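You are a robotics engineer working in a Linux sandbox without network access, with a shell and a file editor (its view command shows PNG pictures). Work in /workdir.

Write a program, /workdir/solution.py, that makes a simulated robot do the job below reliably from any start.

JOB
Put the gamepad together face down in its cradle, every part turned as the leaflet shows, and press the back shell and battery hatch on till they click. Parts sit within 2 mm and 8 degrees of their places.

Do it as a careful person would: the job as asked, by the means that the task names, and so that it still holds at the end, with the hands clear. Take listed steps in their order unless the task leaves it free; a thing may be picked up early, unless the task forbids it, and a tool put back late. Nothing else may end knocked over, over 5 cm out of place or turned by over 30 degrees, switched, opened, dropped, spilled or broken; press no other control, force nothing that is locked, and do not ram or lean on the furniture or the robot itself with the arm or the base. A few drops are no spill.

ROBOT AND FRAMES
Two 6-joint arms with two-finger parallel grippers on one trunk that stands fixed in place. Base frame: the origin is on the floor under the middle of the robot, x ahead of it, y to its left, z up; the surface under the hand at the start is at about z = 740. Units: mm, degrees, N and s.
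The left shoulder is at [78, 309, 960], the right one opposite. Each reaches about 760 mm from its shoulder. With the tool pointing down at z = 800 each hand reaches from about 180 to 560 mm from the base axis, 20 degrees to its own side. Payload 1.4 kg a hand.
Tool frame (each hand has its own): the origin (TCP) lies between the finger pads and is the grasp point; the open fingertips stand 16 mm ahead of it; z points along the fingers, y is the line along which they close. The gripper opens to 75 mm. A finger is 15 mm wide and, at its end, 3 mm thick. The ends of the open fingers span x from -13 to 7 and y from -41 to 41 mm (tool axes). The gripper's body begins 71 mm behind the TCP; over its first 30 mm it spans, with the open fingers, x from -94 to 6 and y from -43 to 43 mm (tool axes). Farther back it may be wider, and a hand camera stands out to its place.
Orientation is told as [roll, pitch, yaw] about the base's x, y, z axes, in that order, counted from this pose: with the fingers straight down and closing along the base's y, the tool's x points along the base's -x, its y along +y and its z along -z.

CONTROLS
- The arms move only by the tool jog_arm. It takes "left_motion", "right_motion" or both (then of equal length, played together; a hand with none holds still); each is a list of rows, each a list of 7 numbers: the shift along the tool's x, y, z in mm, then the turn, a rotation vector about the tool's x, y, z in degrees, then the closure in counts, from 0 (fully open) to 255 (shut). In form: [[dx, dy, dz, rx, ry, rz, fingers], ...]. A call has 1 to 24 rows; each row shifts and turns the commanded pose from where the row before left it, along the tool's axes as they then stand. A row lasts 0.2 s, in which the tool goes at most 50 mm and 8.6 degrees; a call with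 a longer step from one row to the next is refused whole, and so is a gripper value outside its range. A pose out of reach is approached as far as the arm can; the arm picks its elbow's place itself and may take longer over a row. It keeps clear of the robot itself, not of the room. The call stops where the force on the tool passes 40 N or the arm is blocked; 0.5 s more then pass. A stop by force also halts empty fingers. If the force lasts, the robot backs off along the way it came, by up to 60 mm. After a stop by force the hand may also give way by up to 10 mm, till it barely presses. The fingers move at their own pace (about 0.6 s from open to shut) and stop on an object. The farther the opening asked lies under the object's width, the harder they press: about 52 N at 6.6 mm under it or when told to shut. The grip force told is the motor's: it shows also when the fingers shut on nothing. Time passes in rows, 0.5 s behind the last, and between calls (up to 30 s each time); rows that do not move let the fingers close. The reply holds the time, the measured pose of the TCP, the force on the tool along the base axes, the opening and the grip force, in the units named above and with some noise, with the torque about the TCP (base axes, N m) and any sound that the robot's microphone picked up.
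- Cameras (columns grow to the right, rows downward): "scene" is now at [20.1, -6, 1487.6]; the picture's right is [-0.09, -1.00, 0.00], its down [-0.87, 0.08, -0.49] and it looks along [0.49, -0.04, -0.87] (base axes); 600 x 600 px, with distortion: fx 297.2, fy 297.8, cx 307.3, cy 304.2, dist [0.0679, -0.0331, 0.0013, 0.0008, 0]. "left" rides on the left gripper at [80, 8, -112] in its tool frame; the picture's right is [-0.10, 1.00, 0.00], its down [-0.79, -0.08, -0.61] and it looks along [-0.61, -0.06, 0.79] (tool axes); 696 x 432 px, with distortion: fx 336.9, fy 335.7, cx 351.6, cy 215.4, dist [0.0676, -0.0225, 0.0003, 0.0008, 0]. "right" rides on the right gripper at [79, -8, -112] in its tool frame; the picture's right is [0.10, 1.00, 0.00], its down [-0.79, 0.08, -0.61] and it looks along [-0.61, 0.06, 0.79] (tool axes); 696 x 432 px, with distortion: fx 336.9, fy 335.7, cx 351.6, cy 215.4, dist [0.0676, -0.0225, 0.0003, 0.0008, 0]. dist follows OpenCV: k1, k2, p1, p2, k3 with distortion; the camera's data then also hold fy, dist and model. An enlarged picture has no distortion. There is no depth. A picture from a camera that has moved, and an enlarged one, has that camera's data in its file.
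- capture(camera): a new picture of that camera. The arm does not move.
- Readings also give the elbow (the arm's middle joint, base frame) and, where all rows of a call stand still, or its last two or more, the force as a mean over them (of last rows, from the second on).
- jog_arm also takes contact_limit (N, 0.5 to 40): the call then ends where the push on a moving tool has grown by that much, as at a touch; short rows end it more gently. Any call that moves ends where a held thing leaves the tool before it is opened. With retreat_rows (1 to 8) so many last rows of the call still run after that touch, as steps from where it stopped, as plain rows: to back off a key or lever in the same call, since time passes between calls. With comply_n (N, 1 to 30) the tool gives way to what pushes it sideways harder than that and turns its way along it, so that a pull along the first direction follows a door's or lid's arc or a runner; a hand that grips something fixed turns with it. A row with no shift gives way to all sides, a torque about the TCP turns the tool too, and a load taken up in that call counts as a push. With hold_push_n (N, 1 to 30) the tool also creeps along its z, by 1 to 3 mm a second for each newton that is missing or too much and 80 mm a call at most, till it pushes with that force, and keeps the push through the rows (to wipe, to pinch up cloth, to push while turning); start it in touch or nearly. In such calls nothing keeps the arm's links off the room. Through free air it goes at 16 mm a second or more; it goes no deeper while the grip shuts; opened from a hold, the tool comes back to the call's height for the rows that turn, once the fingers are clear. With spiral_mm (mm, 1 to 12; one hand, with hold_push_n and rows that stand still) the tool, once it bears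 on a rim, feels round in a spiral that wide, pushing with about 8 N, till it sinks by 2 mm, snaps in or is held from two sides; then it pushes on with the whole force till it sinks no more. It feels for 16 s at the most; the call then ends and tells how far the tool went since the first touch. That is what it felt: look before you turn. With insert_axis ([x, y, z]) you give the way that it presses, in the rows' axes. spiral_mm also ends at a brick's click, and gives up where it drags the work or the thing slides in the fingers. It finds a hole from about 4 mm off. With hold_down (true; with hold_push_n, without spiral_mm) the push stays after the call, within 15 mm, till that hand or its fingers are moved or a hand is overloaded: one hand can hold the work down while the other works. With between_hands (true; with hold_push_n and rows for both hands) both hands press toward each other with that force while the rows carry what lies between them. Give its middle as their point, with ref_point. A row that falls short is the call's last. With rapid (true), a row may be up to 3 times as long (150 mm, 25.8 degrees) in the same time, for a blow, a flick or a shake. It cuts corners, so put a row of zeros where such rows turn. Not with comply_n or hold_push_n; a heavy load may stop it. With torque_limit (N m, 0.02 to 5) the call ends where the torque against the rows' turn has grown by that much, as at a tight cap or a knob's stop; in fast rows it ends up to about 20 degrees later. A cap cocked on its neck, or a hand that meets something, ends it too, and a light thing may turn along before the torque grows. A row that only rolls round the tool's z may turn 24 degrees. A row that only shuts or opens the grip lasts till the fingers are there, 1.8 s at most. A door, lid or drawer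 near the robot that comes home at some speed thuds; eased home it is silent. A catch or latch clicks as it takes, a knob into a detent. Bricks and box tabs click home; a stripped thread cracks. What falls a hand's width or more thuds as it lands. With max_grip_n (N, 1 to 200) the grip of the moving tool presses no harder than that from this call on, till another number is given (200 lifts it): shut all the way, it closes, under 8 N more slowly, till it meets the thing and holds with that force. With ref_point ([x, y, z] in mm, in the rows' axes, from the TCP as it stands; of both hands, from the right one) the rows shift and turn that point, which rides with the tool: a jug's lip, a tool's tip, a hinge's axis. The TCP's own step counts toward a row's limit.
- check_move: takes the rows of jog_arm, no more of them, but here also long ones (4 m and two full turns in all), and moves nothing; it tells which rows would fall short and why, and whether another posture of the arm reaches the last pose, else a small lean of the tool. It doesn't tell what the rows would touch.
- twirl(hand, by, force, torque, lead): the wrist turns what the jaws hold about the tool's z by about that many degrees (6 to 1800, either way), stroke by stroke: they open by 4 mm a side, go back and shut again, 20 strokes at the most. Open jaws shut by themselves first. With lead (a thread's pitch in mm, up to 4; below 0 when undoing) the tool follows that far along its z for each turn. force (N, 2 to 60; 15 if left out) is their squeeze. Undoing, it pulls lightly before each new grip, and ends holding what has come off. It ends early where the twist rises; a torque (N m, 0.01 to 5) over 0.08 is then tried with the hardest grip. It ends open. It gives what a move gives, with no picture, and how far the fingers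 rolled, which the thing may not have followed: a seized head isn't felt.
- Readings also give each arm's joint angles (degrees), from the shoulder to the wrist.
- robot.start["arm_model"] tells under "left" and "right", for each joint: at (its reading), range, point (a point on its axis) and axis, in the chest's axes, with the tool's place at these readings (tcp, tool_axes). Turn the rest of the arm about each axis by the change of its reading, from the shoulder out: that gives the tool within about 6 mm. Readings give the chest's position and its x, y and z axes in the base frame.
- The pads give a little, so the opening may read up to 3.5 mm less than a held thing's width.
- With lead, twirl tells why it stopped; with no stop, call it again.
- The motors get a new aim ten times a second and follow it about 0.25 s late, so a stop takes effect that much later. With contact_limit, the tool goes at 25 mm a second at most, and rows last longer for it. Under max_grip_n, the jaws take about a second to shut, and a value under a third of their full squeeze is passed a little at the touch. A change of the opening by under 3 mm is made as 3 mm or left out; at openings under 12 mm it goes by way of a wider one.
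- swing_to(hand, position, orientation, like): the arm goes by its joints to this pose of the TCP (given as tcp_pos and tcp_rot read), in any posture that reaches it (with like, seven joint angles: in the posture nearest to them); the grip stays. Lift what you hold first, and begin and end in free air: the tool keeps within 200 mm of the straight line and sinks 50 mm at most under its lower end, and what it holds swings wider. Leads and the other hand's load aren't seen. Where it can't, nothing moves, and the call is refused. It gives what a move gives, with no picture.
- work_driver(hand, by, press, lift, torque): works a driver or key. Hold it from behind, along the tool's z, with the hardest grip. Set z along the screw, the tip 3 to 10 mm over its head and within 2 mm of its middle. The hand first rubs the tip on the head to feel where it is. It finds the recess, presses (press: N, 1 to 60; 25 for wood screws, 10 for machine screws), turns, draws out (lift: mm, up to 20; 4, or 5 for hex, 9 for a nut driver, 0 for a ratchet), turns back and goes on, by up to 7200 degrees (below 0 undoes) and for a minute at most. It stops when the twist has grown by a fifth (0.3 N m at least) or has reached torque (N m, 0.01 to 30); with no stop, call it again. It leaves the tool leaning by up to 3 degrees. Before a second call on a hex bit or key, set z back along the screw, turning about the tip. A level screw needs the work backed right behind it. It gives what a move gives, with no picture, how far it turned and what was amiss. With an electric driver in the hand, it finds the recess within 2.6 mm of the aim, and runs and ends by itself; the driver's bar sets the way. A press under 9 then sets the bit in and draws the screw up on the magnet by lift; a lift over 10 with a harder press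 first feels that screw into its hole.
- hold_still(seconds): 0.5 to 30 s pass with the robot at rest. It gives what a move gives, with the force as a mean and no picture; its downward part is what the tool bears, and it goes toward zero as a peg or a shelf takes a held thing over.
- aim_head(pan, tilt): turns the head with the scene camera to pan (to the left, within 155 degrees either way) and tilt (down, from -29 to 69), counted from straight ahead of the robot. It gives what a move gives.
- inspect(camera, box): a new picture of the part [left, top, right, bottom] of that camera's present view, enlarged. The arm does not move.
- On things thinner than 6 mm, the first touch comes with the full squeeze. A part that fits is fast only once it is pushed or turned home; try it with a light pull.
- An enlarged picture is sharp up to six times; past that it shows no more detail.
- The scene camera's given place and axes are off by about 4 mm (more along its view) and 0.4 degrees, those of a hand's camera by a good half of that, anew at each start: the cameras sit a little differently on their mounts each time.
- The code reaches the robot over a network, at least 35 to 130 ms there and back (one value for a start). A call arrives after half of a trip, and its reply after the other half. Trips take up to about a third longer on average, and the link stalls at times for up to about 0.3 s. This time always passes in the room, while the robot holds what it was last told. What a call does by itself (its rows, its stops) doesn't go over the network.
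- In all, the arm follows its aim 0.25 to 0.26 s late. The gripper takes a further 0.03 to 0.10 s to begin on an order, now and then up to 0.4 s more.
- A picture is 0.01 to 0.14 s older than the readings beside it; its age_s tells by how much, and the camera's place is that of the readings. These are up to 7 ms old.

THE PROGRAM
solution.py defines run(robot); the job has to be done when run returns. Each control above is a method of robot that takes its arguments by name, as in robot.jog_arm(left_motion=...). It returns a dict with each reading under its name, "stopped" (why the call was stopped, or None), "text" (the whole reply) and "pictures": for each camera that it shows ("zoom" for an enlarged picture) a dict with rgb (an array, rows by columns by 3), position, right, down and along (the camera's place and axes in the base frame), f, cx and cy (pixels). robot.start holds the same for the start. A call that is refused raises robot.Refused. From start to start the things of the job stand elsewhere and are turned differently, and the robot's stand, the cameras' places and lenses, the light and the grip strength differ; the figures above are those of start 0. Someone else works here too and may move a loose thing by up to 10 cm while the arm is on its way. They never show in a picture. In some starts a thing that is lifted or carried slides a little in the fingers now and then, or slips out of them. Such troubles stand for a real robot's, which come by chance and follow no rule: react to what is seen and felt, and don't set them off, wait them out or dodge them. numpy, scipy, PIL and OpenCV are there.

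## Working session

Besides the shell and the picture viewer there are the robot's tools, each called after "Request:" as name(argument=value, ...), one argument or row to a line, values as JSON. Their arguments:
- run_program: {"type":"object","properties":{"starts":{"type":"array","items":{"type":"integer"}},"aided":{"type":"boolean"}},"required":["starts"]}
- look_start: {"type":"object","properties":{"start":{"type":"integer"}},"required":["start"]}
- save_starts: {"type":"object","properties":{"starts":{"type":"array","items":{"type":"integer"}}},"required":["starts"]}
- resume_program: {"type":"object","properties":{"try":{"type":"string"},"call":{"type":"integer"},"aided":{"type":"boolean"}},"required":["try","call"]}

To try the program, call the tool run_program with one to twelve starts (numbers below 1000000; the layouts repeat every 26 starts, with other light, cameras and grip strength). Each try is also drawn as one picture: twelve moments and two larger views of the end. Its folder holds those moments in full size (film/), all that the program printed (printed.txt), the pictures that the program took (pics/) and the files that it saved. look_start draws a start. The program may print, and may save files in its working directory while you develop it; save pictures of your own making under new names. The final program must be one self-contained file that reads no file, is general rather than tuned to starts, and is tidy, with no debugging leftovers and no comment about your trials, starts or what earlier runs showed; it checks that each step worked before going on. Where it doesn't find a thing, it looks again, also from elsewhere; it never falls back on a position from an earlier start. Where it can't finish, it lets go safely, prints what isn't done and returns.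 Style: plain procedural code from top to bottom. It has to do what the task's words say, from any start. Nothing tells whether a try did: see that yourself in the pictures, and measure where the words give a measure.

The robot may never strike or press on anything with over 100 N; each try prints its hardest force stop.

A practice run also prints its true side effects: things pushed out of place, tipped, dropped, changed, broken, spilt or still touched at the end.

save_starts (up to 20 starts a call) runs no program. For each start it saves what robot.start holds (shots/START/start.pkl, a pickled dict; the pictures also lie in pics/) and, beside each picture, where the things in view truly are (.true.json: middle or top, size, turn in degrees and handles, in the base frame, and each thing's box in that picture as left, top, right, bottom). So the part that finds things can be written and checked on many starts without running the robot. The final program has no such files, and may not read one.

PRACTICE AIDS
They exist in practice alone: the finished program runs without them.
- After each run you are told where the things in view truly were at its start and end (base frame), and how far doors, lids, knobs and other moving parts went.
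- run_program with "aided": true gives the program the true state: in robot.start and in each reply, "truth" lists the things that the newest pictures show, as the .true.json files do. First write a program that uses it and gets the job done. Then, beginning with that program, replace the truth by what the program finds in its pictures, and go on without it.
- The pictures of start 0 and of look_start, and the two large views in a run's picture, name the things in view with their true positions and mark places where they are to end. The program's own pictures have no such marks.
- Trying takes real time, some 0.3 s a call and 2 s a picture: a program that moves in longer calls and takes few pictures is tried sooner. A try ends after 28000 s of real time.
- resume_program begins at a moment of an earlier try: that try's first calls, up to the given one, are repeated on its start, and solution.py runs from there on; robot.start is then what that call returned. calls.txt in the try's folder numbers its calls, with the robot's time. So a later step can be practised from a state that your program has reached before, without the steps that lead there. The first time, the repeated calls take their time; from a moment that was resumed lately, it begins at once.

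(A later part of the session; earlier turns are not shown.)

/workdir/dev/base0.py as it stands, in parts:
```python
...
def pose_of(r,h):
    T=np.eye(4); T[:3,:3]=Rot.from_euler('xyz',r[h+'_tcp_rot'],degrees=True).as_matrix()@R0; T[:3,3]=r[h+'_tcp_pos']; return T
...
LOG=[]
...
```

```bash
cd /workdir; ls runs/005_start0; cat runs/005_start0/printed.txt; python3 -c "import matplotlib" ; which gcc g++ cc; python3 -V; python3 -c "import numba"; python3 -c "import torch"; python3 -c "import sklearn"; python3 -c "import mujoco"; ls $(python3 -c "import numpy,os;print(os.path.dirname(os.path.dirname(numpy.__file__)))")
```

```text
calls.txt
film
film.png
log.pkl
pics
printed.txt
solution.py
/workdir/runs/005_start0 True 2
Python 3.13.15
OpenGL
PIL
__pycache__
absl
absl_py-2.2.2.dist-info
etils
etils-1.12.0.dist-info
fsspec
fsspec-2024.12.0.dist-info
glfw
glfw-2.10.0.dist-info
importlib_resources
importlib_resources-6.4.4.dist-info
mujoco
mujoco-3.10.0.dist-info
mujoco.libs
numpy
numpy-2.3.5.dist-info
numpy.libs
pillow-12.3.0.dist-info
pillow.libs
pyopengl-3.1.10.dist-info
scipy
scipy-1.16.1.dist-info
scipy.libs
typing_extensions-4.15.0.dist-info
typing_extensions.py
zipp
zipp-3.21.0.dist-infoTraceback (most recent call last):
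  File "<string>", line 1, in <module>
    import matplotlib
ModuleNotFoundError: No module named 'matplotlib'
which: no gcc in (/usr/local/sbin:/usr/local/bin:/usr/sbin:/usr/bin:/sbin:/bin)
which: no g++ in (/usr/local/sbin:/usr/local/bin:/usr/sbin:/usr/bin:/sbin:/bin)
which: no cc in (/usr/local/sbin:/usr/local/bin:/usr/sbin:/usr/bin:/sbin:/bin)
Traceback (most recent call last):
  File "<string>", line 1, in <module>
    import numba
ModuleNotFoundError: No module named 'numba'
Traceback (most recent call last):
  File "<string>", line 1, in <module>
    import torch
ModuleNotFoundError: No module named 'torch'
Traceback (most recent call last):
  File "<string>", line 1, in <module>
    import sklearn
ModuleNotFoundError: No module named 'sklearn'
```

```bash
cd /workdir && cat > dev/an1.py <<'EOF'
import sys; sys.path.insert(0,'dev')
from base0 import *
np.set_printoptions(precision=1,suppress=True,linewidth=200)
s,L=pickle.load(open('runs/005_start0/log.pkl','rb'))
for i,e in enumerate(L):
    r=e['r'];T=pose_of(r,'right');C=e['cmd']
    d=T[:3,3]-C[:3,3]; rv=Rot.from_matrix(T[:3,:3]@C[:3,:3].T).as_rotvec(degrees=True)
    if i<56 and (i<22 or i%3==0) or (56<i<222 and i%12==0) or 220<i<250 or r['stopped']:
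        print(i,e['tag'],C[:3,3],T[:3,3],'d',d,rv,'F',r['right_force'],r['right_joint angles'] if i<8 else '',(r['stopped'] or '')[:150])
EOF
python3 dev/an1.py
```

```text
0 zero [ 293.9 -156.   968.6] [ 293.9 -156.1  968.6] d [ 0.  -0.1  0. ] [0. 0. 0.] F [0.5, 0.4, -0.1] [27.0, 9.1, 0.0, 97.3, 73.7, 89.3, 26.7] 
1 big [450. -50. 850.] [455.5 -50.  852.3] d [5.5 0.  2.3] [ 1.5 -1.3  0.2] F [-7.9, -5.7, -1.3] [29.4, 58.7, 0.0, 45.9, 73.6, 89.3, 29.2] 
2 zero [450. -50. 850.] [450.1 -52.6 854.1] d [ 0.1 -2.6  4.1] [0.8 0.  0.2] F [-9.1, -6.1, -1.8] [29.5, 58.8, 0.0, 45.5, 75.3, 89.3, 29.3] 
3 zero [450. -50. 850.] [450.1 -52.4 854.1] d [ 0.1 -2.4  4.1] [ 0.8 -0.1  0.2] F [-10.1, -6.0, -1.7] [29.5, 58.8, 0.0, 45.5, 75.3, 89.3, 29.3] 
4 zero [450. -50. 850.] [450.  -52.4 854.6] d [ 0.  -2.4  4.6] [0.8 0.  0.2] F [-9.6, -6.3, -1.3] [29.5, 58.8, 0.0, 45.4, 75.4, 89.3, 29.3] 
5 hold [450. -50. 850.] [450.2 -52.  854.7] d [ 0.2 -2.   4.7] [ 0.8 -0.1  0.3] F [-9.4, -7.2, -0.8] [29.5, 58.9, 0.0, 45.3, 75.4, 89.3, 29.3] 
6 ax0 [451. -50. 850.] [452.1 -50.9 857.1] d [ 1.1 -0.9  7.1] [ 1.  -0.5  0.3] F [-9.8, -7.0, -1.9] [29.5, 58.9, 0.0, 44.6, 75.6, 89.3, 29.3] 
7 ax0 [452. -50. 850.] [452.5 -50.6 857.6] d [ 0.5 -0.6  7.6] [ 1.  -0.4  0.3] F [-11.2, -7.4, -1.7] [29.5, 59.3, 0.0, 43.7, 76.1, 89.3, 29.3] 
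8 ax0 [453. -50. 850.] [454.  -49.8 858.1] d [1.  0.2 8.1] [ 1.  -0.5  0.3] F [-11.1, -5.8, -1.0]  
9 ax0 [454. -50. 850.] [454.1 -50.2 857.6] d [ 0.1 -0.2  7.6] [ 1.  -0.4  0.3] F [-11.4, -6.6, -0.8]  
10 ax0 [455. -50. 850.] [454.8 -49.9 858. ] d [-0.2  0.1  8. ] [ 1.  -0.4  0.2] F [-11.6, -7.0, -0.3]  
11 ax0 [456. -50. 850.] [455.6 -50.  857.7] d [-0.4  0.   7.7] [ 1.  -0.4  0.2] F [-11.3, -6.3, -1.6]  
12 ax0 [457. -50. 850.] [457.2 -49.1 858.3] d [0.2 0.9 8.3] [ 1.  -0.5  0.2] F [-11.3, -5.8, -0.6]  
13 ax0 [458. -50. 850.] [458.  -49.3 857.9] d [0.  0.7 7.9] [ 1.  -0.5  0.1] F [-11.7, -5.4, -1.5]  
14 ax0 [459. -50. 850.] [459.  -49.  857.3] d [0.  1.  7.3] [ 1.  -0.5  0.1] F [-11.5, -6.5, -1.9]  
15 ax0 [460. -50. 850.] [460.5 -48.4 858.2] d [0.5 1.6 8.2] [ 1.1 -0.6  0.1] F [-9.3, -6.6, -1.4]  
16 ax0 [461. -50. 850.] [460.3 -48.3 858. ] d [-0.7  1.7  8. ] [ 1.  -0.5  0.1] F [-11.8, -7.2, -1.6]  
17 ax0 [462. -50. 850.] [461.5 -48.  857.7] d [-0.5  2.   7.7] [ 1.  -0.6  0.1] F [-10.7, -6.2, -1.6]  
18 ax0 [461. -50. 850.] [461.2 -48.2 857.7] d [0.2 1.8 7.7] [ 0.9 -0.5  0.1] F [-11.5, -6.6, -0.6]  
19 ax0 [460. -50. 850.] [461.6 -47.4 857.8] d [1.6 2.6 7.8] [ 1.  -0.6  0.1] F [2.0, 1.2, 1.3]  
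20 ax0 [459. -50. 850.] [457.6 -49.3 851.4] d [-1.4  0.7  1.4] [0.4 0.5 0.2] F [5.1, 3.0, 1.0]  
21 ax0 [458. -50. 850.] [457.2 -49.3 848.2] d [-0.8  0.7 -1.8] [0.3 0.6 0.2] F [6.6, 3.6, 1.0]  
24 ax0 [455. -50. 850.] [451.4 -51.6 836.9] d [ -3.6  -1.6 -13.1] [-0.4  2.   0.3] F [11.3, 5.6, 0.4]  
27 ax0 [452. -50. 850.] [450.  -52.2 838.3] d [ -2.   -2.2 -11.7] [-0.3  1.7  0.3] F [12.8, 6.0, 0.6]  
30 ax0 [449. -50. 850.] [448.5 -52.8 838.6] d [ -0.5  -2.8 -11.4] [-0.2  1.7  0.3] F [11.6, 6.3, 0.2]  
33 ax0 [446. -50. 850.] [444.4 -54.1 838. ] d [ -1.6  -4.1 -12. ] [-0.4  1.9  0.3] F [12.4, 6.1, -0.1]  
36 ax0 [443. -50. 850.] [442.1 -53.5 838. ] d [ -0.9  -3.5 -12. ] [-0.3  1.8  0.3] F [11.8, 5.5, -0.5]  
39 ax0 [440. -50. 850.] [438.8 -53.3 839. ] d [ -1.2  -3.3 -11. ] [-0.3  1.7  0.3] F [11.5, 5.5, 0.2]  
42 ax0 [439. -50. 850.] [437.9 -53.3 838.7] d [ -1.1  -3.3 -11.3] [-0.3  1.7  0.3] F [10.9, 5.7, -0.3]  
45 ax0 [442. -50. 850.] [438.5 -53.1 839.8] d [ -3.5  -3.1 -10.2] [-0.2  1.5  0.3] F [-3.4, -1.4, -2.7]  
48 ax0 [445. -50. 850.] [443.5 -50.4 848. ] d [-1.5 -0.4 -2. ] [0.4 0.5 0.3] F [-6.5, -3.6, -2.4]  
51 ax0 [448. -50. 850.] [447.1 -49.5 855.3] d [-0.9  0.5  5.3] [ 0.8 -0.2  0.2] F [-8.9, -5.6, -1.0]  
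54 ax1 [450. -49. 850.] [449.5 -48.4 858.2] d [-0.5  0.6  8.2] [ 1.  -0.5  0.2] F [-12.3, -6.3, -1.0]  
60 ax1 [450. -43. 850.] [451.3 -45.1 857.7] d [ 1.3 -2.1  7.7] [ 0.9 -0.5  0.3] F [-11.5, -7.6, -0.9]  
72 ax1 [450. -45. 850.] [449.8 -43.8 851.9] d [-0.2  1.2  1.9] [0.5 0.3 0.1] F [4.1, 4.3, 2.7]  
84 ax1 [450. -57. 850.] [445.  -53.9 838.3] d [ -5.    3.1 -11.7] [-0.4  1.7 -0.1] F [10.7, 7.3, -0.7]  
96 ax1 [450. -55. 850.] [445.2 -56.8 840.1] d [-4.8 -1.8 -9.9] [-0.3  1.5  0.1] F [-3.5, -1.5, -3.0]  
108 ax2 [450. -50. 857.] [450.2 -52.2 857.5] d [ 0.2 -2.2  0.5] [0.5 0.2 0.2] F [-7.5, -4.1, -1.5]  
120 ax2 [450. -50. 855.] [452.4 -50.3 863.4] d [ 2.4 -0.3  8.4] [ 0.8 -0.5  0.3] F [0.3, 0.0, 0.6]  
132 ax2 [450. -50. 843.] [451.3 -50.  848.7] d [1.3 0.  5.7] [ 0.7 -0.2  0.3] F [3.4, 2.2, 1.7]  
144 ax2 [450. -50. 845.] [449.4 -51.4 845.2] d [-0.6 -1.4  0.2] [0.4 0.3 0.3] F [-8.0, -4.7, -1.2]  
156 rot0 [450. -50. 850.] [446.5 -49.8 838. ] d [ -3.5   0.2 -12. ] [-0.9  1.1 -0.1] F [6.0, 3.7, 0.0]  
168 rot0 [450. -50. 850.] [452.4 -51.  858.4] d [ 2.4 -1.   8.4] [ 0.6 -0.6  0.2] F [0.4, -0.4, 0.5]  
180 rot1 [450. -50. 850.] [450.4 -47.4 854.7] d [0.4 2.6 4.7] [-0.1 -0.5 -0.1] F [2.2, 1.5, 1.8]  
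192 rot1 [450. -50. 850.] [447.4 -53.8 838.3] d [ -2.6  -3.8 -11.7] [-0.5  1.3  0.2] F [-0.6, -0.3, -1.9]  
204 rot2 [450. -50. 850.] [451.8 -50.9 856.7] d [ 1.8 -0.9  6.7] [ 0.1 -1.1 -0.2] F [-6.3, -3.2, 0.3]  
216 rot2 [450. -50. 850.] [448.  -50.8 847.8] d [-2.  -0.8 -2.2] [-0.7  0.1  0.3] F [-4.5, -2.0, -1.5]  
221 rot2 [450. -50. 850.] [450.9 -50.5 853.6] d [ 0.9 -0.5  3.6] [-0.2 -0.6 -0.9] F [-8.5, -4.5, -1.2]  
222 rand [ 496.6 -228.6  825.3] [ 488.3 -225.4  814.7] d [ -8.3   3.2 -10.6] [ 0.6  2.  -2.5] F [9.3, 4.1, -1.4]  
223 rand [486.3 -21.7 890.7] [482.5 -28.7 876.6] d [ -3.8  -7.  -14.1] [-2.   1.6  2.1] F [9.6, 3.9, 0.6]  
224 rand [ 571.5 -334.9  914.9] [ 522.2 -114.4  903.3] d [-49.3 220.5 -11.6] [ 16.5 -10.9 -49.3] F [-10.8, -2.6, -2.1]  
225 rand [ 381.9 -159.8  823.7] [527.1 -93.4 899.6] d [145.2  66.4  75.9] [ 22.5  -5.4 -57. ] F [-7.2, -3.2, -2.6]  
226 rand [ 489.2 -177.3  949.6] [ 530.9 -231.3  982.8] d [ 41.7 -54.   33.2] [ 16.4  -1.1 -59.5] F [11.1, -1.4, 2.1]  
227 rand [ 514.1 -175.   837.6] [ 564.9 -223.3  892. ] d [ 50.8 -48.3  54.4] [ 18.9  -2.5 -57.4] F [3.8, -1.3, 0.8]  
228 rand [445.2  50.3 941.4] [ 613.1 -174.8  952.8] d [ 167.9 -225.1   11.4] [ 25.  -11.4 -58.7] F [-5.6, 0.6, -0.3]  
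229 rand [ 482.1 -197.9  870.9] [ 456.8 -278.6  802.2] d [-25.3 -80.7 -68.7] [ 28.9  -6.4 -60.2] F [1.0, 3.8, 8.1]  
230 rand [308.6  24.7 922.3] [ 513.4 -103.6  905. ] d [ 204.8 -128.3  -17.3] [ 21.4 -17.3 -49.3] F [-7.4, -1.4, 0.8]  
231 rand [ 394.3 -282.4  878.5] [ 385.7 -287.1  778.8] d [ -8.6  -4.7 -99.7] [ 38.3 -13.5 -46.7] F [1.6, 12.1, 16.0]  
232 rand [ 417.5 -260.7  831.8] [ 420.  -287.7  789.3] d [  2.5 -27.  -42.5] [ 49.9  -5.1 -75.9] F [0.9, -0.7, 1.0]  stopped in row 8 (right hand): the force on the tool passed its limit at 40 N (the readings are from after the stop); the commanded pose is now the me
233 rand [347.8  74.  867.5] [ 611.4 -263.8  992.9] d [ 263.6 -337.8  125.4] [ 54.5  -6.1 -82.7] F [-6.4, 0.2, -0.4]  
234 rand [429.7  79.6 885. ] [ 619.2 -346.9  964.7] d [ 189.5 -426.5   79.7] [ 51.8  -6.7 -84.3] F [-5.4, 1.9, -1.1]  
235 rand [ 602.6 -143.   918.5] [ 454.9 -481.4  781.6] d [-147.7 -338.4 -136.9] [ 50.7  -5.8 -83.8] F [-0.8, -0.4, 2.3]  
236 rand [421.  -19.5 912.4] [ 519.8 -332.6  922.6] d [  98.8 -313.1   10.2] [ 51.9  -3.9 -81.6] F [3.0, -2.8, -0.3]  
237 rand [595.3  85.6 821.9] [ 644.6 -419.5  885.8] d [  49.3 -505.1   63.9] [ 55.9 -17.1 -94.5] F [-6.4, 3.8, 1.1]  
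238 rand [330.6  87.7 935.7] [ 579.6 -270.1 1025.4] d [ 249.  -357.8   89.7] [ 51.9 -17.  -70.6] F [5.7, -2.2, 1.2]  
239 rand [552.6  65.6 854.6] [ 677.  -417.5  926.2] d [ 124.4 -483.1   71.6] [ 56.2 -15.  -83. ] F [-5.1, 3.0, 0.9]  
240 rand [293.8 -20.6 899.9] [ 566.3 -251.7  961.2] d [ 272.5 -231.1   61.3] [ 48.2 -28.5 -58.4] F [7.9, -2.0, -0.6]  
241 rand [ 537.7 -119.3  940.8] [ 596.6 -490.9  919.1] d [  58.9 -371.6  -21.7] [ 48. -31. -59.] F [-6.2, 5.4, 0.0]  
242 rand [ 397.1 -156.4  945.6] [ 496.3 -361.4  880.1] d [  99.2 -205.   -65.5] [ 51.  -22.9 -59.8] F [3.4, -2.5, -1.5]  
243 rand [ 582.  -248.4  836.2] [ 627.  -504.3  782.4] d [  45.  -255.9  -53.8] [ 52.9 -32.8 -63.1] F [8.6, -7.5, -1.1]  stopped in row 6 (right hand): the force on the tool passed its limit at 40 N (the readings are from after the stop); the commanded pose is now the me
244 rand [555.3 -97.8 857.5] [ 652.  -485.6  851.9] d [  96.7 -387.8   -5.6] [ 50.1 -34.  -70.8] F [-5.2, 2.7, -1.3]  
245 rand [ 606.1 -183.8  891.8] [ 616.9 -534.4  817.8] d [  10.8 -350.6  -74. ] [ 46.1 -40.3 -59.1] F [6.2, -5.3, 1.1]  stopped in row 8 (right hand): the arm was blocked (hand on something outside); the commanded pose is now the measured one
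246 rand [418.2  59.5 825.6] [ 712.7 -265.7  936.2] d [ 294.5 -325.2  110.6] [ 47.2 -35.5 -61. ] F [-0.8, 0.4, -1.9]  
247 rand [ 283.4 -185.7  830.2] [ 580.1 -229.2  805.5] d [296.7 -43.5 -24.7] [ 52.9 -48.7 -57.4] F [0.4, -7.4, 14.2]  
248 rand [ 600.9 -292.9  932.4] [ 562.4 -558.4  797.8] d [ -38.5 -265.5 -134.6] [ 50.  -47.1 -51.4] F [-4.0, 5.4, 6.2]  stopped in row 9 (right hand): the arm was blocked (forearm on something outside); the commanded pose is now the measured one
249 rand [446.2  89.4 920.8] [ 634.9 -284.3 1080.2] d [ 188.7 -373.7  159.4] [ 50.4 -47.  -52.9] F [0.1, -0.4, -3.5]  
270 rand [ 474.  -307.8  870.9] [ 618.2 -395.1  789. ] d [144.2 -87.3 -81.9] [ 38.6 -71.1 -43.9] F [2.4, -0.9, 0.3]  stopped in row 6 (right hand): the force on the tool passed its limit at 40 N (the readings are from after the stop); the commanded pose is now the me
```

```bash
cd /workdir && cat > dev/kin0.py <<'EOF'
import sys; sys.path.insert(0,'/workdir/dev')
from base0 import *
J=[0,1,3,4,5,6]
class Kin:
    def __init__(s,st,h):
        m=st['arm_model'][h]
        s.at=np.array(m['at'])[J]; s.pt=np.array(m['point'])[J]; s.ax=np.array(m['axis'])[J]; s.ax/=np.linalg.norm(s.ax,axis=1)[:,None]
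        s.rng=np.array(m['range'])[J]
        s.T0=np.eye(4); A=np.array(m['tool_axes']).T; u,_,vt=np.linalg.svd(A); s.T0[:3,:3]=u@vt; s.T0[:3,3]=m['tcp']
        s.C=np.eye(4); s.C[:3,:3]=np.array(st['chest axes']).T; s.C[:3,3]=st['chest position']
    def fk(s,q,jac=False):
        T=s.C.copy(); P=[];A=[]
        for i in range(6):
            P.append(T[:3,:3]@s.pt[i]+T[:3,3]); A.append(T[:3,:3]@s.ax[i])
            R=Rot.from_rotvec(s.ax[i]*np.radians(q[i]-s.at[i])).as_matrix()
            M=np.eye(4); M[:3,:3]=R; M[:3,3]=s.pt[i]-R@s.pt[i]; T=T@M
        T=T@s.T0
        if jac:
            A=np.array(A);P=np.array(P)
            return T,np.vstack([np.cross(A,T[:3,3]-P).T*np.pi/180,A.T]),P,A
        return T
    def ik(s,T,q):
        q=np.array(q,float)
        for _ in range(30):
            F,Jm,_,_=s.fk(q,True)
            e=np.r_[T[:3,3]-F[:3,3],Rot.from_matrix(T[:3,:3]@F[:3,:3].T).as_rotvec(degrees=True)]
            d=np.linalg.solve(Jm,e); q+=d*min(1,20/np.abs(d).max())
            if np.abs(d).max()<1e-5: break
        return q
EOF
cat > dev/an2.py <<'EOF'
from kin0 import *
np.set_printoptions(precision=2,suppress=True,linewidth=200)
s,L=pickle.load(open('/workdir/runs/005_start0/log.pkl','rb'))
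print(L[224]['r']['text'][:600]); print(L[225]['r']['text'][:400])
K=Kin(s,'right')
err=[]
for e in L:
    r=e['r'];T=pose_of(r,'right'); q=np.array(r['right_joint angles'])[J]; F=K.fk(q)
    err.append(np.r_[T[:3,3]-F[:3,3],Rot.from_matrix(T[:3,:3]@F[:3,:3].T).as_rotvec(degrees=True)])
err=np.array(err); print('fk err',err[:222].mean(0),err[:222].std(0),err[222:].mean(0),err[222:].std(0))
for i,e in enumerate(L[:224]):
    r=e['r'];T=pose_of(r,'right'); q=np.array(r['right_joint angles'])[J]
    qm=K.ik(T,q); qc=K.ik(e['cmd'],q)
    if i<8 or 16<i<26 or 40<i<52 or 150<i<224 and i%3==0: print(i,e['tag'],'qm',qm,'qc-qm',qc-qm)
EOF
cd dev; python3 an2.py
```

```text
t: 192.5
left_tcp_pos: [280.6, 435.8, 966.4]
left_tcp_rot: [0.3, 1.2, 0.6]
left_force: [-0.3, 1.1, 0.4]
left_moment: [-0.02, 0.0, 0.0]
left_grip_width: 75.0
left_grip_force: 0.2
left_joint angles: [-26.8, 6.6, 0.0, 100.9, 73.5, 90.8, -26.2]
left_elbow: [105.1, 322.9, 1221.9]
right_tcp_pos: [522.2, -114.4, 903.3]
right_tcp_rot: [9.0, 5.9, -42.0]
right_force: [-10.8, -2.6, -2.1]
right_moment: [0.17, -0.25, -0.07]
right_grip_width: 75.0
right_grip_force: 0.0
right_joint angles: [14.4, 62.3, 0.0, 29.4, 84.1, 80.1, 57.2]
right_elbow: [306.0, -237.0, 1082.9]
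right hand out of reach, approached as fa
t: 193.4
left_tcp_pos: [280.6, 435.8, 966.4]
left_tcp_rot: [0.3, 1.2, 0.6]
left_force: [-0.3, 0.8, 0.8]
left_moment: [-0.01, 0.01, 0.0]
left_grip_width: 75.0
left_grip_force: 0.1
left_joint angles: [-26.8, 6.6, 0.0, 100.9, 73.5, 90.8, -26.2]
left_elbow: [105.1, 322.9, 1221.9]
right_tcp_pos: [527.1, -93.4, 899.6]
right_tcp_rot: [10.9, 3.9, -38.3]
right_force: [-7.2, -3.2, -2.6]
right_moment: [0.17,
fk err [-0.07 -0.02  0.03 -0.   -0.01 -0.02] [0.22 0.26 0.26 0.04 0.05 0.05] [-0.21 -0.18  0.03 -0.01 -0.01 -0.03] [0.18 0.33 0.35 0.04 0.05 0.05]
0 zero qm [27.11  9.06 97.47 73.6  89.38 26.72] qc-qm [ 0.02  0.01 -0.01  0.   -0.    0.02]
1 big qm [29.43 58.68 45.94 73.51 89.33 29.24] qc-qm [ 0.52  1.27 -1.69  2.29  0.67  0.72]
2 zero qm [29.46 58.76 45.57 75.27 89.3  29.28] qc-qm [ 0.48  1.18 -1.32  0.53  0.7   0.68]
3 zero qm [29.5  58.65 45.76 75.1  89.35 29.32] qc-qm [ 0.44  1.29 -1.51  0.7   0.65  0.64]
4 zero qm [29.49 58.77 45.45 75.38 89.3  29.31] qc-qm [ 0.46  1.18 -1.2   0.41  0.7   0.65]
5 hold qm [29.54 58.78 45.38 75.35 89.35 29.26] qc-qm [ 0.4   1.16 -1.12  0.44  0.65  0.7 ]
6 ax0 qm [29.55 58.92 44.51 75.64 89.37 29.27] qc-qm [ 0.34  1.4  -0.97  0.5   0.63  0.64]
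7 ax0 qm [29.54 59.29 43.71 76.16 89.33 29.26] qc-qm [ 0.29  1.41 -0.9   0.33  0.68  0.59]
17 ax0 qm [29.32 63.41 35.75 79.82 89.42 29.23] qc-qm [-0.04  1.81 -1.68  0.88  0.58  0.06]
18 ax0 qm [29.33 63.53 35.53 80.06 89.46 29.24] qc-qm [ 0.    1.16 -0.43  0.14  0.54  0.1 ]
19 ax0 qm [29.37 63.63 35.29 80.06 89.42 29.29] qc-qm [ 0.01  0.55  0.81 -0.34  0.58  0.11]
20 ax0 qm [29.41 63.84 36.53 79.87 89.41 29.22] qc-qm [ 0.03 -0.15  0.51 -0.61  0.59  0.23]
21 ax0 qm [29.44 63.87 37.22 79.28 89.45 29.26] qc-qm [ 0.05 -0.64  0.73 -0.46  0.56  0.25]
22 ax0 qm [29.44 63.94 37.67 79.08 89.39 29.25] qc-qm [ 0.11 -1.16  1.16 -0.68  0.61  0.31]
23 ax0 qm [29.47 64.   38.78 78.58 89.36 29.28] qc-qm [ 0.13 -1.66  0.9  -0.59  0.65  0.34]
24 ax0 qm [29.52 63.93 39.95 78.06 89.37 29.22] qc-qm [ 0.14 -2.02  0.54 -0.46  0.63  0.46]
25 ax0 qm [29.51 63.32 40.75 77.65 89.39 29.21] qc-qm [ 0.21 -1.82  0.54 -0.43  0.62  0.52]
41 ax0 qm [30.14 58.14 50.58 72.9  89.42 29.85] qc-qm [ 0.5  -2.19  1.22 -0.65  0.59  0.81]
42 ax0 qm [30.14 58.14 50.58 72.9  89.42 29.85] qc-qm [ 0.44 -1.88  0.65 -0.39  0.59  0.76]
43 ax0 qm [30.14 58.13 50.61 72.96 89.37 29.84] qc-qm [ 0.39 -1.56  0.03 -0.18  0.64  0.7 ]
44 ax0 qm [30.16 58.1  50.66 72.99 89.45 29.86] qc-qm [ 0.31 -1.23 -0.6   0.07  0.55  0.62]
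45 ax0 qm [30.13 57.99 50.57 72.84 89.43 29.84] qc-qm [ 0.28 -0.79 -1.11  0.5   0.57  0.59]
46 ax0 qm [30.11 58.1  49.61 73.18 89.37 29.82] qc-qm [ 0.24 -0.58 -0.76  0.44  0.63  0.55]
47 ax0 qm [30.11 58.09 49.09 73.63 89.42 29.82] qc-qm [ 0.19 -0.24 -0.86  0.29  0.58  0.49]
48 ax0 qm [30.1  58.06 48.37 73.8  89.41 29.82] qc-qm [ 0.13  0.12 -0.77  0.41  0.6   0.43]
49 ax0 qm [30.06 57.98 47.68 74.12 89.43 29.78] qc-qm [ 0.12  0.54 -0.72  0.39  0.57  0.42]
50 ax0 qm [30.05 57.89 47.35 74.33 89.44 29.77] qc-qm [ 0.07  0.98 -1.04  0.5   0.56  0.36]
51 ax0 qm [29.98 58.02 46.66 74.74 89.41 29.8 ] qc-qm [ 0.08  1.19 -1.03  0.4   0.59  0.28]
153 rot0 qm [29.42 59.64 47.67 73.09 88.28 29.35] qc-qm [-0.29 -2.02  1.03 -0.78 -0.72 -0.17]
156 rot0 qm [29.22 58.46 50.05 71.17 87.2  29.37] qc-qm [-0.29 -1.35 -0.34  0.31 -0.26 -0.38]
159 rot0 qm [29.42 58.39 47.6  73.37 87.84 29.35] qc-qm [ 0.12  0.35 -1.04  0.64  0.94  0.21]
162 rot0 qm [29.6  58.96 44.39 75.97 89.81 29.42] qc-qm [ 0.54  1.63 -1.35  0.76  0.8   0.75]
165 rot0 qm [30.16 60.84 40.86 78.73 91.37 29.89] qc-qm [ 0.58  1.87 -1.86  0.99  1.04  0.91]
168 rot0 qm [30.65 62.77 36.87 81.31 92.81 30.51] qc-qm [ 0.29  0.73  0.62 -0.51  0.2   0.5 ]
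171 rot0 qm [30.36 63.08 40.74 78.63 91.81 30.49] qc-qm [-0.02 -1.82  1.02 -0.94 -0.6  -0.12]
174 rot1 qm [30.29 61.71 43.86 76.16 90.38 30.5 ] qc-qm [-0.46 -0.64 -1.62  1.14 -0.72 -0.65]
177 rot1 qm [29.85 62.74 37.51 80.82 89.26 30.16] qc-qm [-0.36  2.21 -2.36  1.51 -0.64 -0.69]
180 rot1 qm [29.71 66.88 30.34 85.43 88.6  29.79] qc-qm [-0.33 -0.36  1.89 -1.13 -0.31 -0.44]
183 rot1 qm [29.8  64.21 39.4  79.73 88.78 29.86] qc-qm [-0.09 -1.95  0.68 -0.85  0.53 -0.14]
186 rot1 qm [30.03 61.21 44.62 75.63 89.74 29.94] qc-qm [ 0.03 -2.33  1.54 -1.28  0.62  0.14]
189 rot1 qm [30.1  58.23 49.95 71.37 90.84 30.01] qc-qm [ 0.32 -2.26  1.38 -1.09  0.59  0.39]
192 rot1 qm [30.25 56.03 53.97 68.34 91.54 30.05] qc-qm [ 0.29 -0.95 -1.06  0.65  0.24  0.46]
195 rot1 qm [30.15 56.65 48.36 72.42 91.37 30.03] qc-qm [ 0.03  1.22 -0.4   0.53 -0.66  0.16]
198 rot2 qm [30.06 58.99 44.33 75.95 90.54 29.88] qc-qm [-0.06  1.07 -0.29 -0.05 -0.54 -0.56]
201 rot2 qm [30.11 59.11 44.17 75.83 90.48 28.23] qc-qm [ 0.05  1.28 -0.77  0.37 -0.47 -0.85]
204 rot2 qm [30.17 59.17 44.03 75.82 90.5  26.89] qc-qm [ 0.04  1.33 -0.83  0.48 -0.5  -0.15]
207 rot2 qm [30.05 59.36 44.13 75.84 90.47 27.96] qc-qm [ 0.01  0.81 -0.31  0.16 -0.46  0.71]
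210 rot2 qm [30.01 59.37 44.2  76.   90.47 29.92] qc-qm [-0.11  0.46  0.27 -0.31 -0.47  0.69]
213 rot2 qm [29.97 59.2  44.62 75.69 90.54 31.98] qc-qm [-0.23  0.27  0.53 -0.32 -0.54  0.57]
216 rot2 qm [29.92 59.35 45.9  75.21 90.53 33.14] qc-qm [-0.23  0.   -0.52  0.06 -0.53  0.06]
219 rot2 qm [29.92 59.21 45.42 75.32 90.5  32.04] qc-qm [-0.08  0.5  -0.72  0.26 -0.5  -0.78]
222 rand qm [ 18.68  55.22  64.7   62.96 105.97 -29.44] qc-qm [-0.09 -1.83  0.96 -1.59  1.25 -2.62]
```

```bash
cd /workdir/dev && cat > an3.py <<'EOF'
from kin0 import *
np.set_printoptions(precision=3,suppress=True,linewidth=200)
for h in ('left','right'):
    out=[];TT=[]
    for i in range(13):
        s=pickle.load(open(f'/workdir/shots/{i}/start.pkl','rb')); K=Kin(s,h); K.C=np.eye(4)
        T,Jm,P,A=K.fk([0,0,90,90,90,0],True)
        out.append(np.c_[P,A]); TT.append(T)
    print(h); print(np.mean(out,0)); print(np.std(out,0).max()); print(np.mean(TT,0))
print([pickle.load(open(f'/workdir/shots/{i}/start.pkl','rb'))['chest axes'] for i in range(4)])
import re
for i in range(13):
    s=pickle.load(open(f'/workdir/shots/{i}/start.pkl','rb'))
    for h in ('left','right'):
        T=pose_of(s,h); p=s['pictures'][h]; C=np.c_[p['right'],p['down'],p['along']]
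        if i<4: print(i,h,T[:3,:3].T@(p['position']-T[:3,3]),(T[:3,:3].T@C).T.ravel(),p['f'],p['fy'],p['cx'],p['cy'],p['dist'],p['rgb'].shape)
    p=s['pictures']['scene']; print(p['position'],p['f'],p['cx'],p['cy'],s['head pan, tilt'])
EOF
python3 an3.py
```

```text
left
[[ 60.    300.    -40.9     0.      0.     -1.   ]
 [ 80.01  299.972  -0.     -0.      1.      0.   ]
 [ 80.005 299.975 263.988  -0.      1.      0.   ]
 [325.014 299.977 323.994  -0.      1.      0.   ]
 [364.502 300.005 249.998   1.      0.     -0.   ]
 [325.012 299.998 214.693  -0.     -0.      1.   ]]
0.0410695161312009
[[ -1.      0.      0.    281.019]
 [  0.      1.      0.    299.985]
 [ -0.      0.     -1.     83.704]
 [  0.      0.      0.      1.   ]]
right
[[  60.    -300.     -40.9      0.       0.       1.   ]
 [  80.004 -299.985   -0.      -0.       1.       0.   ]
 [  80.001 -299.976  264.004   -0.       1.       0.   ]
 [ 324.99  -299.972  323.994   -0.       1.       0.   ]
 [ 364.495 -300.004  250.009   -1.      -0.      -0.   ]
 [ 324.989 -299.989  214.692    0.       0.      -1.   ]]
0.0421619146096681
[[  -1.       0.       0.     281.003]
 [   0.       1.       0.    -299.988]
 [  -0.       0.      -1.      83.693]
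 [   0.       0.       0.       1.   ]]
[[[1.0, 0.0004, 0.0], [-0.0004, 1.0, 0.0], [0.0, 0.0, 1.0]], [[1.0, 0.0, 0.0], [0.0, 1.0, 0.0], [0.0, 0.0, 1.0]], [[1.0, 0.0, 0.0], [0.0, 1.0, 0.0], [0.0, 0.0, 1.0]], [[1.0, 0.0, 0.0], [0.0, 1.0, 0.0], [0.0, 0.0, 1.0]]]
0 left [  79.41     8.362 -112.519] [-0.097  0.995  0.001 -0.787 -0.076 -0.612 -0.609 -0.06   0.791] 336.9 335.7 351.6 215.4 [ 0.068 -0.022  0.     0.001  0.   ] (432, 696, 3)
0 right [  78.741   -7.08  -111.919] [ 0.097  0.995  0.    -0.787  0.077 -0.612 -0.609  0.059  0.791] 336.9 335.7 351.6 215.4 [ 0.068 -0.022  0.     0.001  0.   ] (432, 696, 3)
[  20.1   -6.  1487.6] 297.2 307.3 304.2 [-5.3, 60.8]
1 left [  79.911    7.845 -112.631] [-0.098  0.995  0.    -0.787 -0.077 -0.612 -0.609 -0.06   0.791] 336.9 335.7 351.6 215.4 [ 0.068 -0.022  0.     0.001  0.   ] (432, 696, 3)
1 right [  80.631   -7.353 -111.798] [ 0.098  0.995 -0.001 -0.786  0.077 -0.613 -0.61   0.06   0.79 ] 336.9 335.7 351.6 215.4 [ 0.068 -0.022  0.     0.001  0.   ] (432, 696, 3)
[  21.1   -9.3 1489. ] 303.1 307.3 304.2 [-7.9, 59.5]
2 left [  79.248    8.808 -112.143] [-0.097  0.995  0.001 -0.786 -0.076 -0.613 -0.61  -0.06   0.79 ] 336.9 335.7 351.6 215.4 [ 0.068 -0.022  0.     0.001  0.   ] (432, 696, 3)
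2 right [  78.61    -7.047 -111.684] [ 0.098  0.995  0.    -0.786  0.078 -0.613 -0.61   0.06   0.79 ] 336.9 335.7 351.6 215.4 [ 0.068 -0.022  0.     0.001  0.   ] (432, 696, 3)
[  18.4    0.8 1485.8] 279.4 307.3 304.2 [0.7, 62.4]
3 left [  80.109    8.182 -112.762] [-0.097  0.995  0.    -0.787 -0.076 -0.612 -0.609 -0.059  0.791] 336.9 335.7 351.6 215.4 [ 0.068 -0.022  0.     0.001  0.   ] (432, 696, 3)
3 right [  80.262   -6.674 -112.027] [ 0.098  0.995 -0.    -0.787  0.077 -0.612 -0.609  0.06   0.791] 336.9 335.7 351.6 215.4 [ 0.068 -0.022  0.     0.001  0.   ] (432, 696, 3)
[  25.6   -9.  1493.8] 316.0 307.3 304.2 [-7.1, 55.6]
[  18.6   -9.4 1486.6] 303.6 307.3 304.2 [-8.3, 61.6]
[  17.9   11.5 1486.2] 296.1 307.3 304.2 [10.2, 62.0]
[  22.1   -3.7 1489.5] 280.3 307.3 304.2 [-3.1, 59.1]
[  26.3  -13.9 1495.6] 296.6 307.3 304.2 [-10.9, 54.2]
[  17.5    9.4 1485.5] 281.6 307.3 304.2 [8.5, 62.7]
[  21.5   13.5 1490.1] 300.8 307.3 304.2 [11.3, 58.6]
[  22.6   -7.3 1490.3] 280.6 307.3 304.2 [-6.1, 58.5]
[  28.4   -8.4 1497.2] 279.2 307.3 304.2 [-6.4, 53.0]
[  27.3    5.2 1495.4] 279.9 307.3 304.2 [4.1, 54.3]
```

```bash
cd /workdir/dev && cat > k1.py <<'EOF'
import numpy as np, pickle, time, os, cv2
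from scipy.spatial.transform import Rotation as Rot
R0=np.diag([-1.,1,-1])
SIDE={'left':1,'right':-1}
LO=np.array([-148,-88,16,-88,2,-118.]); HI=np.array([148,118,175,88,178,118.])
def rx(a): c,s=np.cos(np.radians(a)),np.sin(np.radians(a)); return np.array([[1,0,0],[0,c,-s],[0,s,c]])
def ry(a): c,s=np.cos(np.radians(a)),np.sin(np.radians(a)); return np.array([[c,0,s],[0,1,0],[-s,0,c]])
def rz(a): c,s=np.cos(np.radians(a)),np.sin(np.radians(a)); return np.array([[c,-s,0],[s,c,0],[0,0,1]])
def frame(R,p):
    T=np.eye(4); T[:3,:3]=R; T[:3,3]=p; return T
def inv(T): return frame(T[:3,:3].T,-T[:3,:3].T@T[:3,3])
def pose_of(r,h): return frame(Rot.from_euler('xyz',r[h+'_tcp_rot'],degrees=True).as_matrix()@R0,r[h+'_tcp_pos'])
def joints_of(r,h):
    q=np.array(r[h+'_joint angles'])[[0,1,3,4,5,6]]
    if h=='left': q[0]*=-1; q[4]=180-q[4]; q[5]*=-1
    return q
def fk(h,q,full=False):
    R1=rz(q[0]); p1=np.array([60,300.*SIDE[h],960]); p2=p1+R1@[20,0,0]
    p3=p2+R1@ry(q[1])@[0,0,264]; p4=p3+R1@ry(q[1]+q[2]-90)@[245,0,60]
    R4=R1@ry(q[1]+q[2]+q[3]-180); p5=p4+R4@[0,0,-74]
    R6=R4@rx(90-q[4])@rz(-q[5]); T=frame(R6@R0,p5+R6@[-44,0,-166.3])
    if full:
        n=R1[:,1]
        return T,np.array([p1,p2,p3,p4,p5,p5]),np.array([[0,0,1],n,n,n,-R4[:,0],-R6[:,2]])
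    return T
def ik(h,T):
    R6=T[:3,:3]@R0; w=T[:3,3]-R6@[-44,0,-166.3]-[60,300.*SIDE[h],960]
    a1=np.degrees(np.arctan2(w[1],w[0])); M=rz(-a1)@R6
    f4=np.degrees(np.arctan2(M[0,2],M[2,2])); N=ry(-f4)@M
    b=np.degrees(np.arctan2(-N[1,2],N[2,2])); a6=-np.degrees(np.arctan2(-N[0,1],N[0,0]))
    v=rz(-a1)@w-[20,0,0]-ry(f4)@[0,0,-74]; D=np.hypot(v[0],v[2]); l2=np.hypot(245,60)
    c=(D*D-264**2-l2**2)/(2*264*l2)
    if abs(c)>1: return None
    bend=np.arccos(c); q2=np.degrees(np.arctan2(v[0],v[2])-np.arctan2(l2*np.sin(bend),264+l2*np.cos(bend)))
    q3=np.degrees(bend+np.arctan2(60,245))
    q=np.array([a1,q2,q3,f4+180-q2-q3,90-b,a6])
    return q if np.all(q>LO) and np.all(q<HI) else None
def tool(p,yaw,pitch): return frame(rz(yaw)@ry(-pitch)@R0,p)
def rowof(A,B,g):
    return [*map(float,A[:3,:3].T@(B[:3,3]-A[:3,3])),*map(float,Rot.from_matrix(A[:3,:3].T@B[:3,:3]).as_rotvec(degrees=True)),int(g)]
CMD={}; LOG=[]; PICS=[]; GR={'left':0,'right':0}
def strip(r): return {k:v for k,v in r.items() if k!='pictures'}
def send(robot,h,Ts,tag='',**kw):
    rows=[];A=CMD[h]
    for B in Ts: rows.append(rowof(A,B,GR[h])); A=B
    for i in range(0,len(rows),24):
        r=robot.jog_arm(**{h+'_motion':rows[i:i+24]},**kw)
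        if r['stopped'] or 'out of reach' in r['text']:
            print('STOP',tag,r['stopped'],r['text'][r['text'].find(h+'_elbow'):][:600]); A=pose_of(r,h); break
    CMD[h]=A.copy(); LOG.append(dict(h=h,cmd=A.copy(),r=strip(r),tag=tag,g=GR[h]))
    return r
def jpath(h,q0,q1,step=35,astep=7):
    n=1
    while True:
        Ts=[fk(h,q0+(q1-q0)*i/n) for i in range(n+1)]
        rows=np.array([rowof(a,b,0) for a,b in zip(Ts,Ts[1:])])
        if np.linalg.norm(rows[:,:3],axis=1).max()<=step and np.linalg.norm(rows[:,3:6],axis=1).max()<=astep: return Ts[1:]
        n+=1
def jgo(robot,h,q,tag='',settle=2,**kw):
    Ts=jpath(h,ik(h,CMD[h]),np.array(q,float)); return send(robot,h,Ts+[Ts[-1]]*settle,tag,**kw)
def campose(p): 
    u,_,vt=np.linalg.svd(np.c_[p['right'],p['down'],p['along']]); return frame(u@vt,p['position'])
def project(p,X):
    T=inv(campose(p)); Y=np.atleast_2d(X)@T[:3,:3].T+T[:3,3]; x=Y[:,:2]/Y[:,2:]
    if 'dist' in p:
        k1,k2,p1,p2,k3=p['dist']; r2=(x**2).sum(1,keepdims=True); a,b=x[:,:1],x[:,1:]
        x=x*(1+k1*r2+k2*r2**2+k3*r2**3)+np.hstack([2*p1*a*b+p2*(r2+2*a*a),p1*(r2+2*b*b)+2*p2*a*b])
    return x*[p['f'],p.get('fy',p['f'])]+[p['cx'],p['cy']]
def shot(robot,cam,box=None,tag=''):
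    if box is None: r=robot.capture(camera=cam); p=r['pictures'][cam]
    else: r=robot.inspect(camera=cam,box=[int(round(b)) for b in box]); p=r['pictures']['zoom']
    PICS.append(dict(p,cam=cam,tag=tag,box=box,r=strip(r),log={h:[e for e in LOG if e['h']==h][-1:] for h in SIDE}))
    return p
def box_at(p,X,z):
    H,W=p['rgb'].shape[:2]; u,v=project(p,X)[0]; w,h=W/z,H/z
    l=np.clip(u-w/2,0,W-w); t=np.clip(v-h/2,0,H-h); return [l,t,l+w,t+h]
def begin(robot):
    for h in SIDE: CMD[h]=pose_of(robot.start,h)
def finish(robot): pickle.dump((strip(robot.start),LOG,PICS),open('log.pkl','wb'))
def view_pose(X,yaw,pitch,dist,up=20):
    # tool pose whose camera sees X at 'up' degrees over its axis
    T=tool([0,0,0],yaw,pitch); a=np.radians(37.6-up)
    d=np.array([80,0,-112])+dist*np.array([-np.sin(a),0,np.cos(a)])
    T[:3,3]=np.array(X)-T[:3,:3]@d; return T
EOF
cat > t.py <<'EOF'
from k1 import *
s=pickle.load(open('/workdir/shots/0/start.pkl','rb'))
for h in SIDE: print(joints_of(s,h),ik(h,pose_of(s,h)),fk(h,joints_of(s,h))[:3,3],s[h+'_tcp_pos'])
print(ik('right',tool([465,0,830],36,25)),ik('left',tool([465,0,830],-36,25)))
for h,yaws in (('right',(-40,0,36,90,130)),('left',(40,0,-36,-90,-130))):
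  for yaw in yaws:
    for pitch in (-10,0,15,30):
        T=view_pose([470,0,760],yaw,pitch,210); q=ik(h,T); print(h,yaw,pitch,T[:3,3].round(),None if q is None else q.round())
EOF
python3 t.py
```

```text
[ 26.7   6.6 100.9  73.5  89.2  26.2] [ 26.77900839   6.50585521 100.99875551  73.43858669  89.19973547
  26.27556291] [281.06208773 435.52445488 966.51351451] [280.7, 435.8, 966.5]
[27.1  9.1 97.3 73.7 89.3 26.7] [27.10932466  9.09550758 97.41443038 73.62264354 89.37356661 26.71034523] [ 293.98633786 -155.77433661  969.08533967] [293.9, -156.0, 968.6]
[36.56280555 44.2109374  78.7244521  32.06566924 90.23784876  0.51007798] [-36.56280555  44.2109374   78.7244521   32.06566924  89.76215124
  -0.51007798]
right -40 -10 [494. -20. 844.] None
right -40 0 [483. -11. 848.] None
right -40 15 [465.   4. 849.] [ 37.  60.  42.  74. 105.  77.]
right -40 30 [447.  19. 845.] [ 45.  57.  52.  68. 120.  84.]
right 0 -10 [502.   0. 844.] None
right 0 0 [487.   0. 848.] None
right 0 15 [463.   0. 849.] [37. 55. 54. 60. 99. 36.]
right 0 30 [440.   0. 845.] [ 42.  38.  86.  33. 109.  38.]
right 36 -10 [496.  19. 844.] None
right 36 0 [483.  10. 848.] None
right 36 15 [464.  -4. 849.] [36. 53. 57. 55. 90.  0.]
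right 36 30 [446. -18. 845.] [36. 34. 95. 22. 90.  0.]
right 90 -10 [470.  32. 844.] None
right 90 0 [470.  17. 848.] None
right 90 15 [470.  -7. 849.] [ 36.  57.  50.  65.  78. -54.]
right 90 30 [470. -30. 845.] [ 29.  44.  75.  45.  64. -58.]
right 130 -10 [450.  24. 844.] [ 48.  66.  36.  79. 100. -82.]
right 130 0 [459.  13. 848.] [ 43.  63.  39.  78.  90. -87.]
right 130 15 [474.  -5. 849.] [ 35.  65.  34.  83.  75. -95.]
right 130 30 [489. -23. 845.] None
left 40 -10 [494.  20. 844.] None
left 40 0 [483.  11. 848.] None
left 40 15 [465.  -4. 849.] [-37.  60.  42.  74.  75. -77.]
left 40 30 [447. -19. 845.] [-45.  57.  52.  68.  60. -84.]
left 0 -10 [502.   0. 844.] None
left 0 0 [487.   0. 848.] None
left 0 15 [463.   0. 849.] [-37.  55.  54.  60.  81. -36.]
left 0 30 [440.   0. 845.] [-42.  38.  86.  33.  71. -38.]
left -36 -10 [496. -19. 844.] None
left -36 0 [483. -10. 848.] None
left -36 15 [464.   4. 849.] [-36.  53.  57.  55.  90.  -0.]
left -36 30 [446.  18. 845.] [-36.  34.  95.  22.  90.  -0.]
left -90 -10 [470. -32. 844.] None
left -90 0 [470. -17. 848.] None
left -90 15 [470.   7. 849.] [-36.  57.  50.  65. 102.  54.]
left -90 30 [470.  30. 845.] [-29.  44.  75.  45. 116.  58.]
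left -130 -10 [450. -24. 844.] [-48.  66.  36.  79.  80.  82.]
left -130 0 [459. -13. 848.] [-43.  63.  39.  78.  90.  87.]
left -130 15 [474.   5. 849.] [-35.  65.  34.  83. 105.  95.]
left -130 30 [489.  23. 845.] None
```

```bash
cd /workdir && cat dev/k1.py > solution.py && cat >> solution.py <<'EOF'
def view(robot,h,X,yaw,pitch,dist,zs,tag,up=20):
    T=view_pose(X,yaw,pitch,dist,up); q=ik(h,T)
    if q is None: print('unreachable',tag,yaw,pitch); return
    jgo(robot,h,q,tag,settle=3)
    p=shot(robot,h,tag=tag)
    for Y,z in zs: shot(robot,h,box_at(p,Y,z),tag=tag)
def run(robot):
    begin(robot); t0=time.time()
    park={'right':ik('right',tool([300,-420,980],-20,10)),'left':ik('left',tool([300,420,980],20,10))}
    jgo(robot,'left',park['left'])
    C=np.array([470,0,760])
    zs=[(C,1.8),(C+[0,45,0],3.5),(C+[0,-45,0],3.5)]
    for yaw,pitch in ((36,12),(36,35),(-40,20),(0,20),(90,15),(130,5)): view(robot,'right',C,yaw,pitch,210,zs,'shell')
    view(robot,'right',[600,-65,760],22,35,200,[([600,-65,760],2.2)],'pcb')
    view(robot,'right',[387,-197,758],20,0,190,[([397,-165,758],6),([377,-230,758],6),([444,-201,760],4)],'motor')
    view(robot,'right',[387,-197,758],-60,20,190,[([397,-165,758],6),([377,-230,758],6),([444,-201,760],4)],'motor')
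    view(robot,'right',[430,-320,758],0,0,210,[([430,-320,758],3)],'hatch')
    view(robot,'right',[590,-320,770],0,30,230,[([590,-320,770],1.6),([590,-320,770],4)],'back')
    jgo(robot,'right',park['right'])
    for yaw,pitch in ((-36,12),(40,20),(-90,15),(-130,5)): view(robot,'left',C,yaw,pitch,210,zs,'shell')
    view(robot,'left',[510,235,757],-10,42,200,[([510,254,757],5),([505,213,757],6),([550,195,759],4)],'dpad',up=0)
    view(robot,'left',[434,247,757],50,40,200,[([434,247,757],6)],'menu',up=0)
    view(robot,'left',[600,120,757],-20,40,200,[([603,88,757],6),([615,165,759],4),([550,125,759],4)],'shoulder',up=10)
    print('views',time.time()-t0)
    # look at the right gripper with the left camera
    jgo(robot,'left',park['left'])
    X=np.array([380,-40,900.])
    for yaw,g in ((0,0),(0,200),(90,200),(-60,200)):
        GR['right']=g
        jgo(robot,'right',ik('right',tool(X,yaw,10)),settle=4)
        T=view_pose(X+[0,0,30],-75,45,330,up=10); q=ik('left',T)
        jgo(robot,'left',q,settle=3)
        p=shot(robot,'left',tag='grip'); shot(robot,'left',box_at(p,X,5),tag='grip')
        p=shot(robot,'right',tag='own'); shot(robot,'right',[348-87,130,348+87,238],tag='own')
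        p=shot(robot,'scene',tag='grip'); shot(robot,'scene',box_at(p,X+[0,0,40],4),tag='grip')
    jgo(robot,'left',park['left'])
    print('grip',time.time()-t0)
    finish(robot)
EOF
```

```text
(no output)
```

Request:
run_program(
  starts=[0],
)

```text
start 0: the program ran to its end; ended at 106 s after 120 calls; force stops 0; side effects: none; picture: runs/006_start0/film.png
truly, at the start (base frame, mm): pad button middle [373.0, 71.0, 757.0], turned -142.0 degrees; pad button middle [369.0, 248.0, 757.0], turned 126.0 degrees; pad button middle [615.0, 226.0, 757.0], turned 110.0 degrees; home button middle [534.0, -22.0, 757.0], turned 8.0 degrees; pad button middle [505.0, 213.0, 757.0], turned -83.0 degrees; large contact pad middle [550.0, 195.0, 759.0], turned -82.0 degrees; shoulder button middle [637.0, 255.0, 756.0], turned -3.0 degrees; rumble motor middle [397.0, -165.0, 758.0], turned -80.0 degrees; menu button middle [434.0, 247.0, 757.0], turned 6.0 degrees; large contact pad middle [550.0, 125.0, 759.0], turned -102.0 degrees; shoulder button middle [603.0, 88.0, 756.0], turned 79.0 degrees; rumble motor middle [377.0, -230.0, 758.0], turned -138.0 degrees; direction pad middle [510.0, 254.0, 757.0], turned 42.0 degrees; small contact pad middle [615.0, 165.0, 759.0], turned -98.0 degrees; gamepad circuit board middle [600.0, -65.0, 760.0], turned -86.0 degrees; penlight cell middle [444.0, -201.0, 760.0], turned 96.0 degrees
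truly, at the end (base frame, mm): pad button middle [373.0, 71.0, 757.0], turned -142.0 degrees; pad button middle [369.0, 248.0, 757.0], turned 126.0 degrees; pad button middle [615.0, 226.0, 757.0], turned 110.0 degrees; home button middle [534.0, -22.0, 757.0], turned 8.0 degrees; pad button middle [505.0, 213.0, 757.0], turned -83.0 degrees; menu button middle [679.0, 92.0, 747.0], turned 84.0 degrees; large contact pad middle [550.0, 195.0, 759.0], turned -82.0 degrees; shoulder button middle [637.0, 255.0, 756.0], turned -3.0 degrees; rumble motor middle [397.0, -165.0, 758.0], turned -80.0 degrees; menu button middle [434.0, 236.0, 754.0], turned 11.0 degrees; large contact pad middle [550.0, 125.0, 759.0], turned -102.0 degrees; shoulder button middle [603.0, 88.0, 756.0], turned 79.0 degrees; rumble motor middle [377.0, -230.0, 758.0], turned -138.0 degrees; direction pad middle [517.0, 295.0, 757.0], turned 110.0 degrees; small contact pad middle [615.0, 165.0, 759.0], turned -98.0 degrees; gamepad circuit board middle [600.0, -65.0, 760.0], turned -86.0 degrees
views 96.67679572105408
grip 136.8356442451477
```

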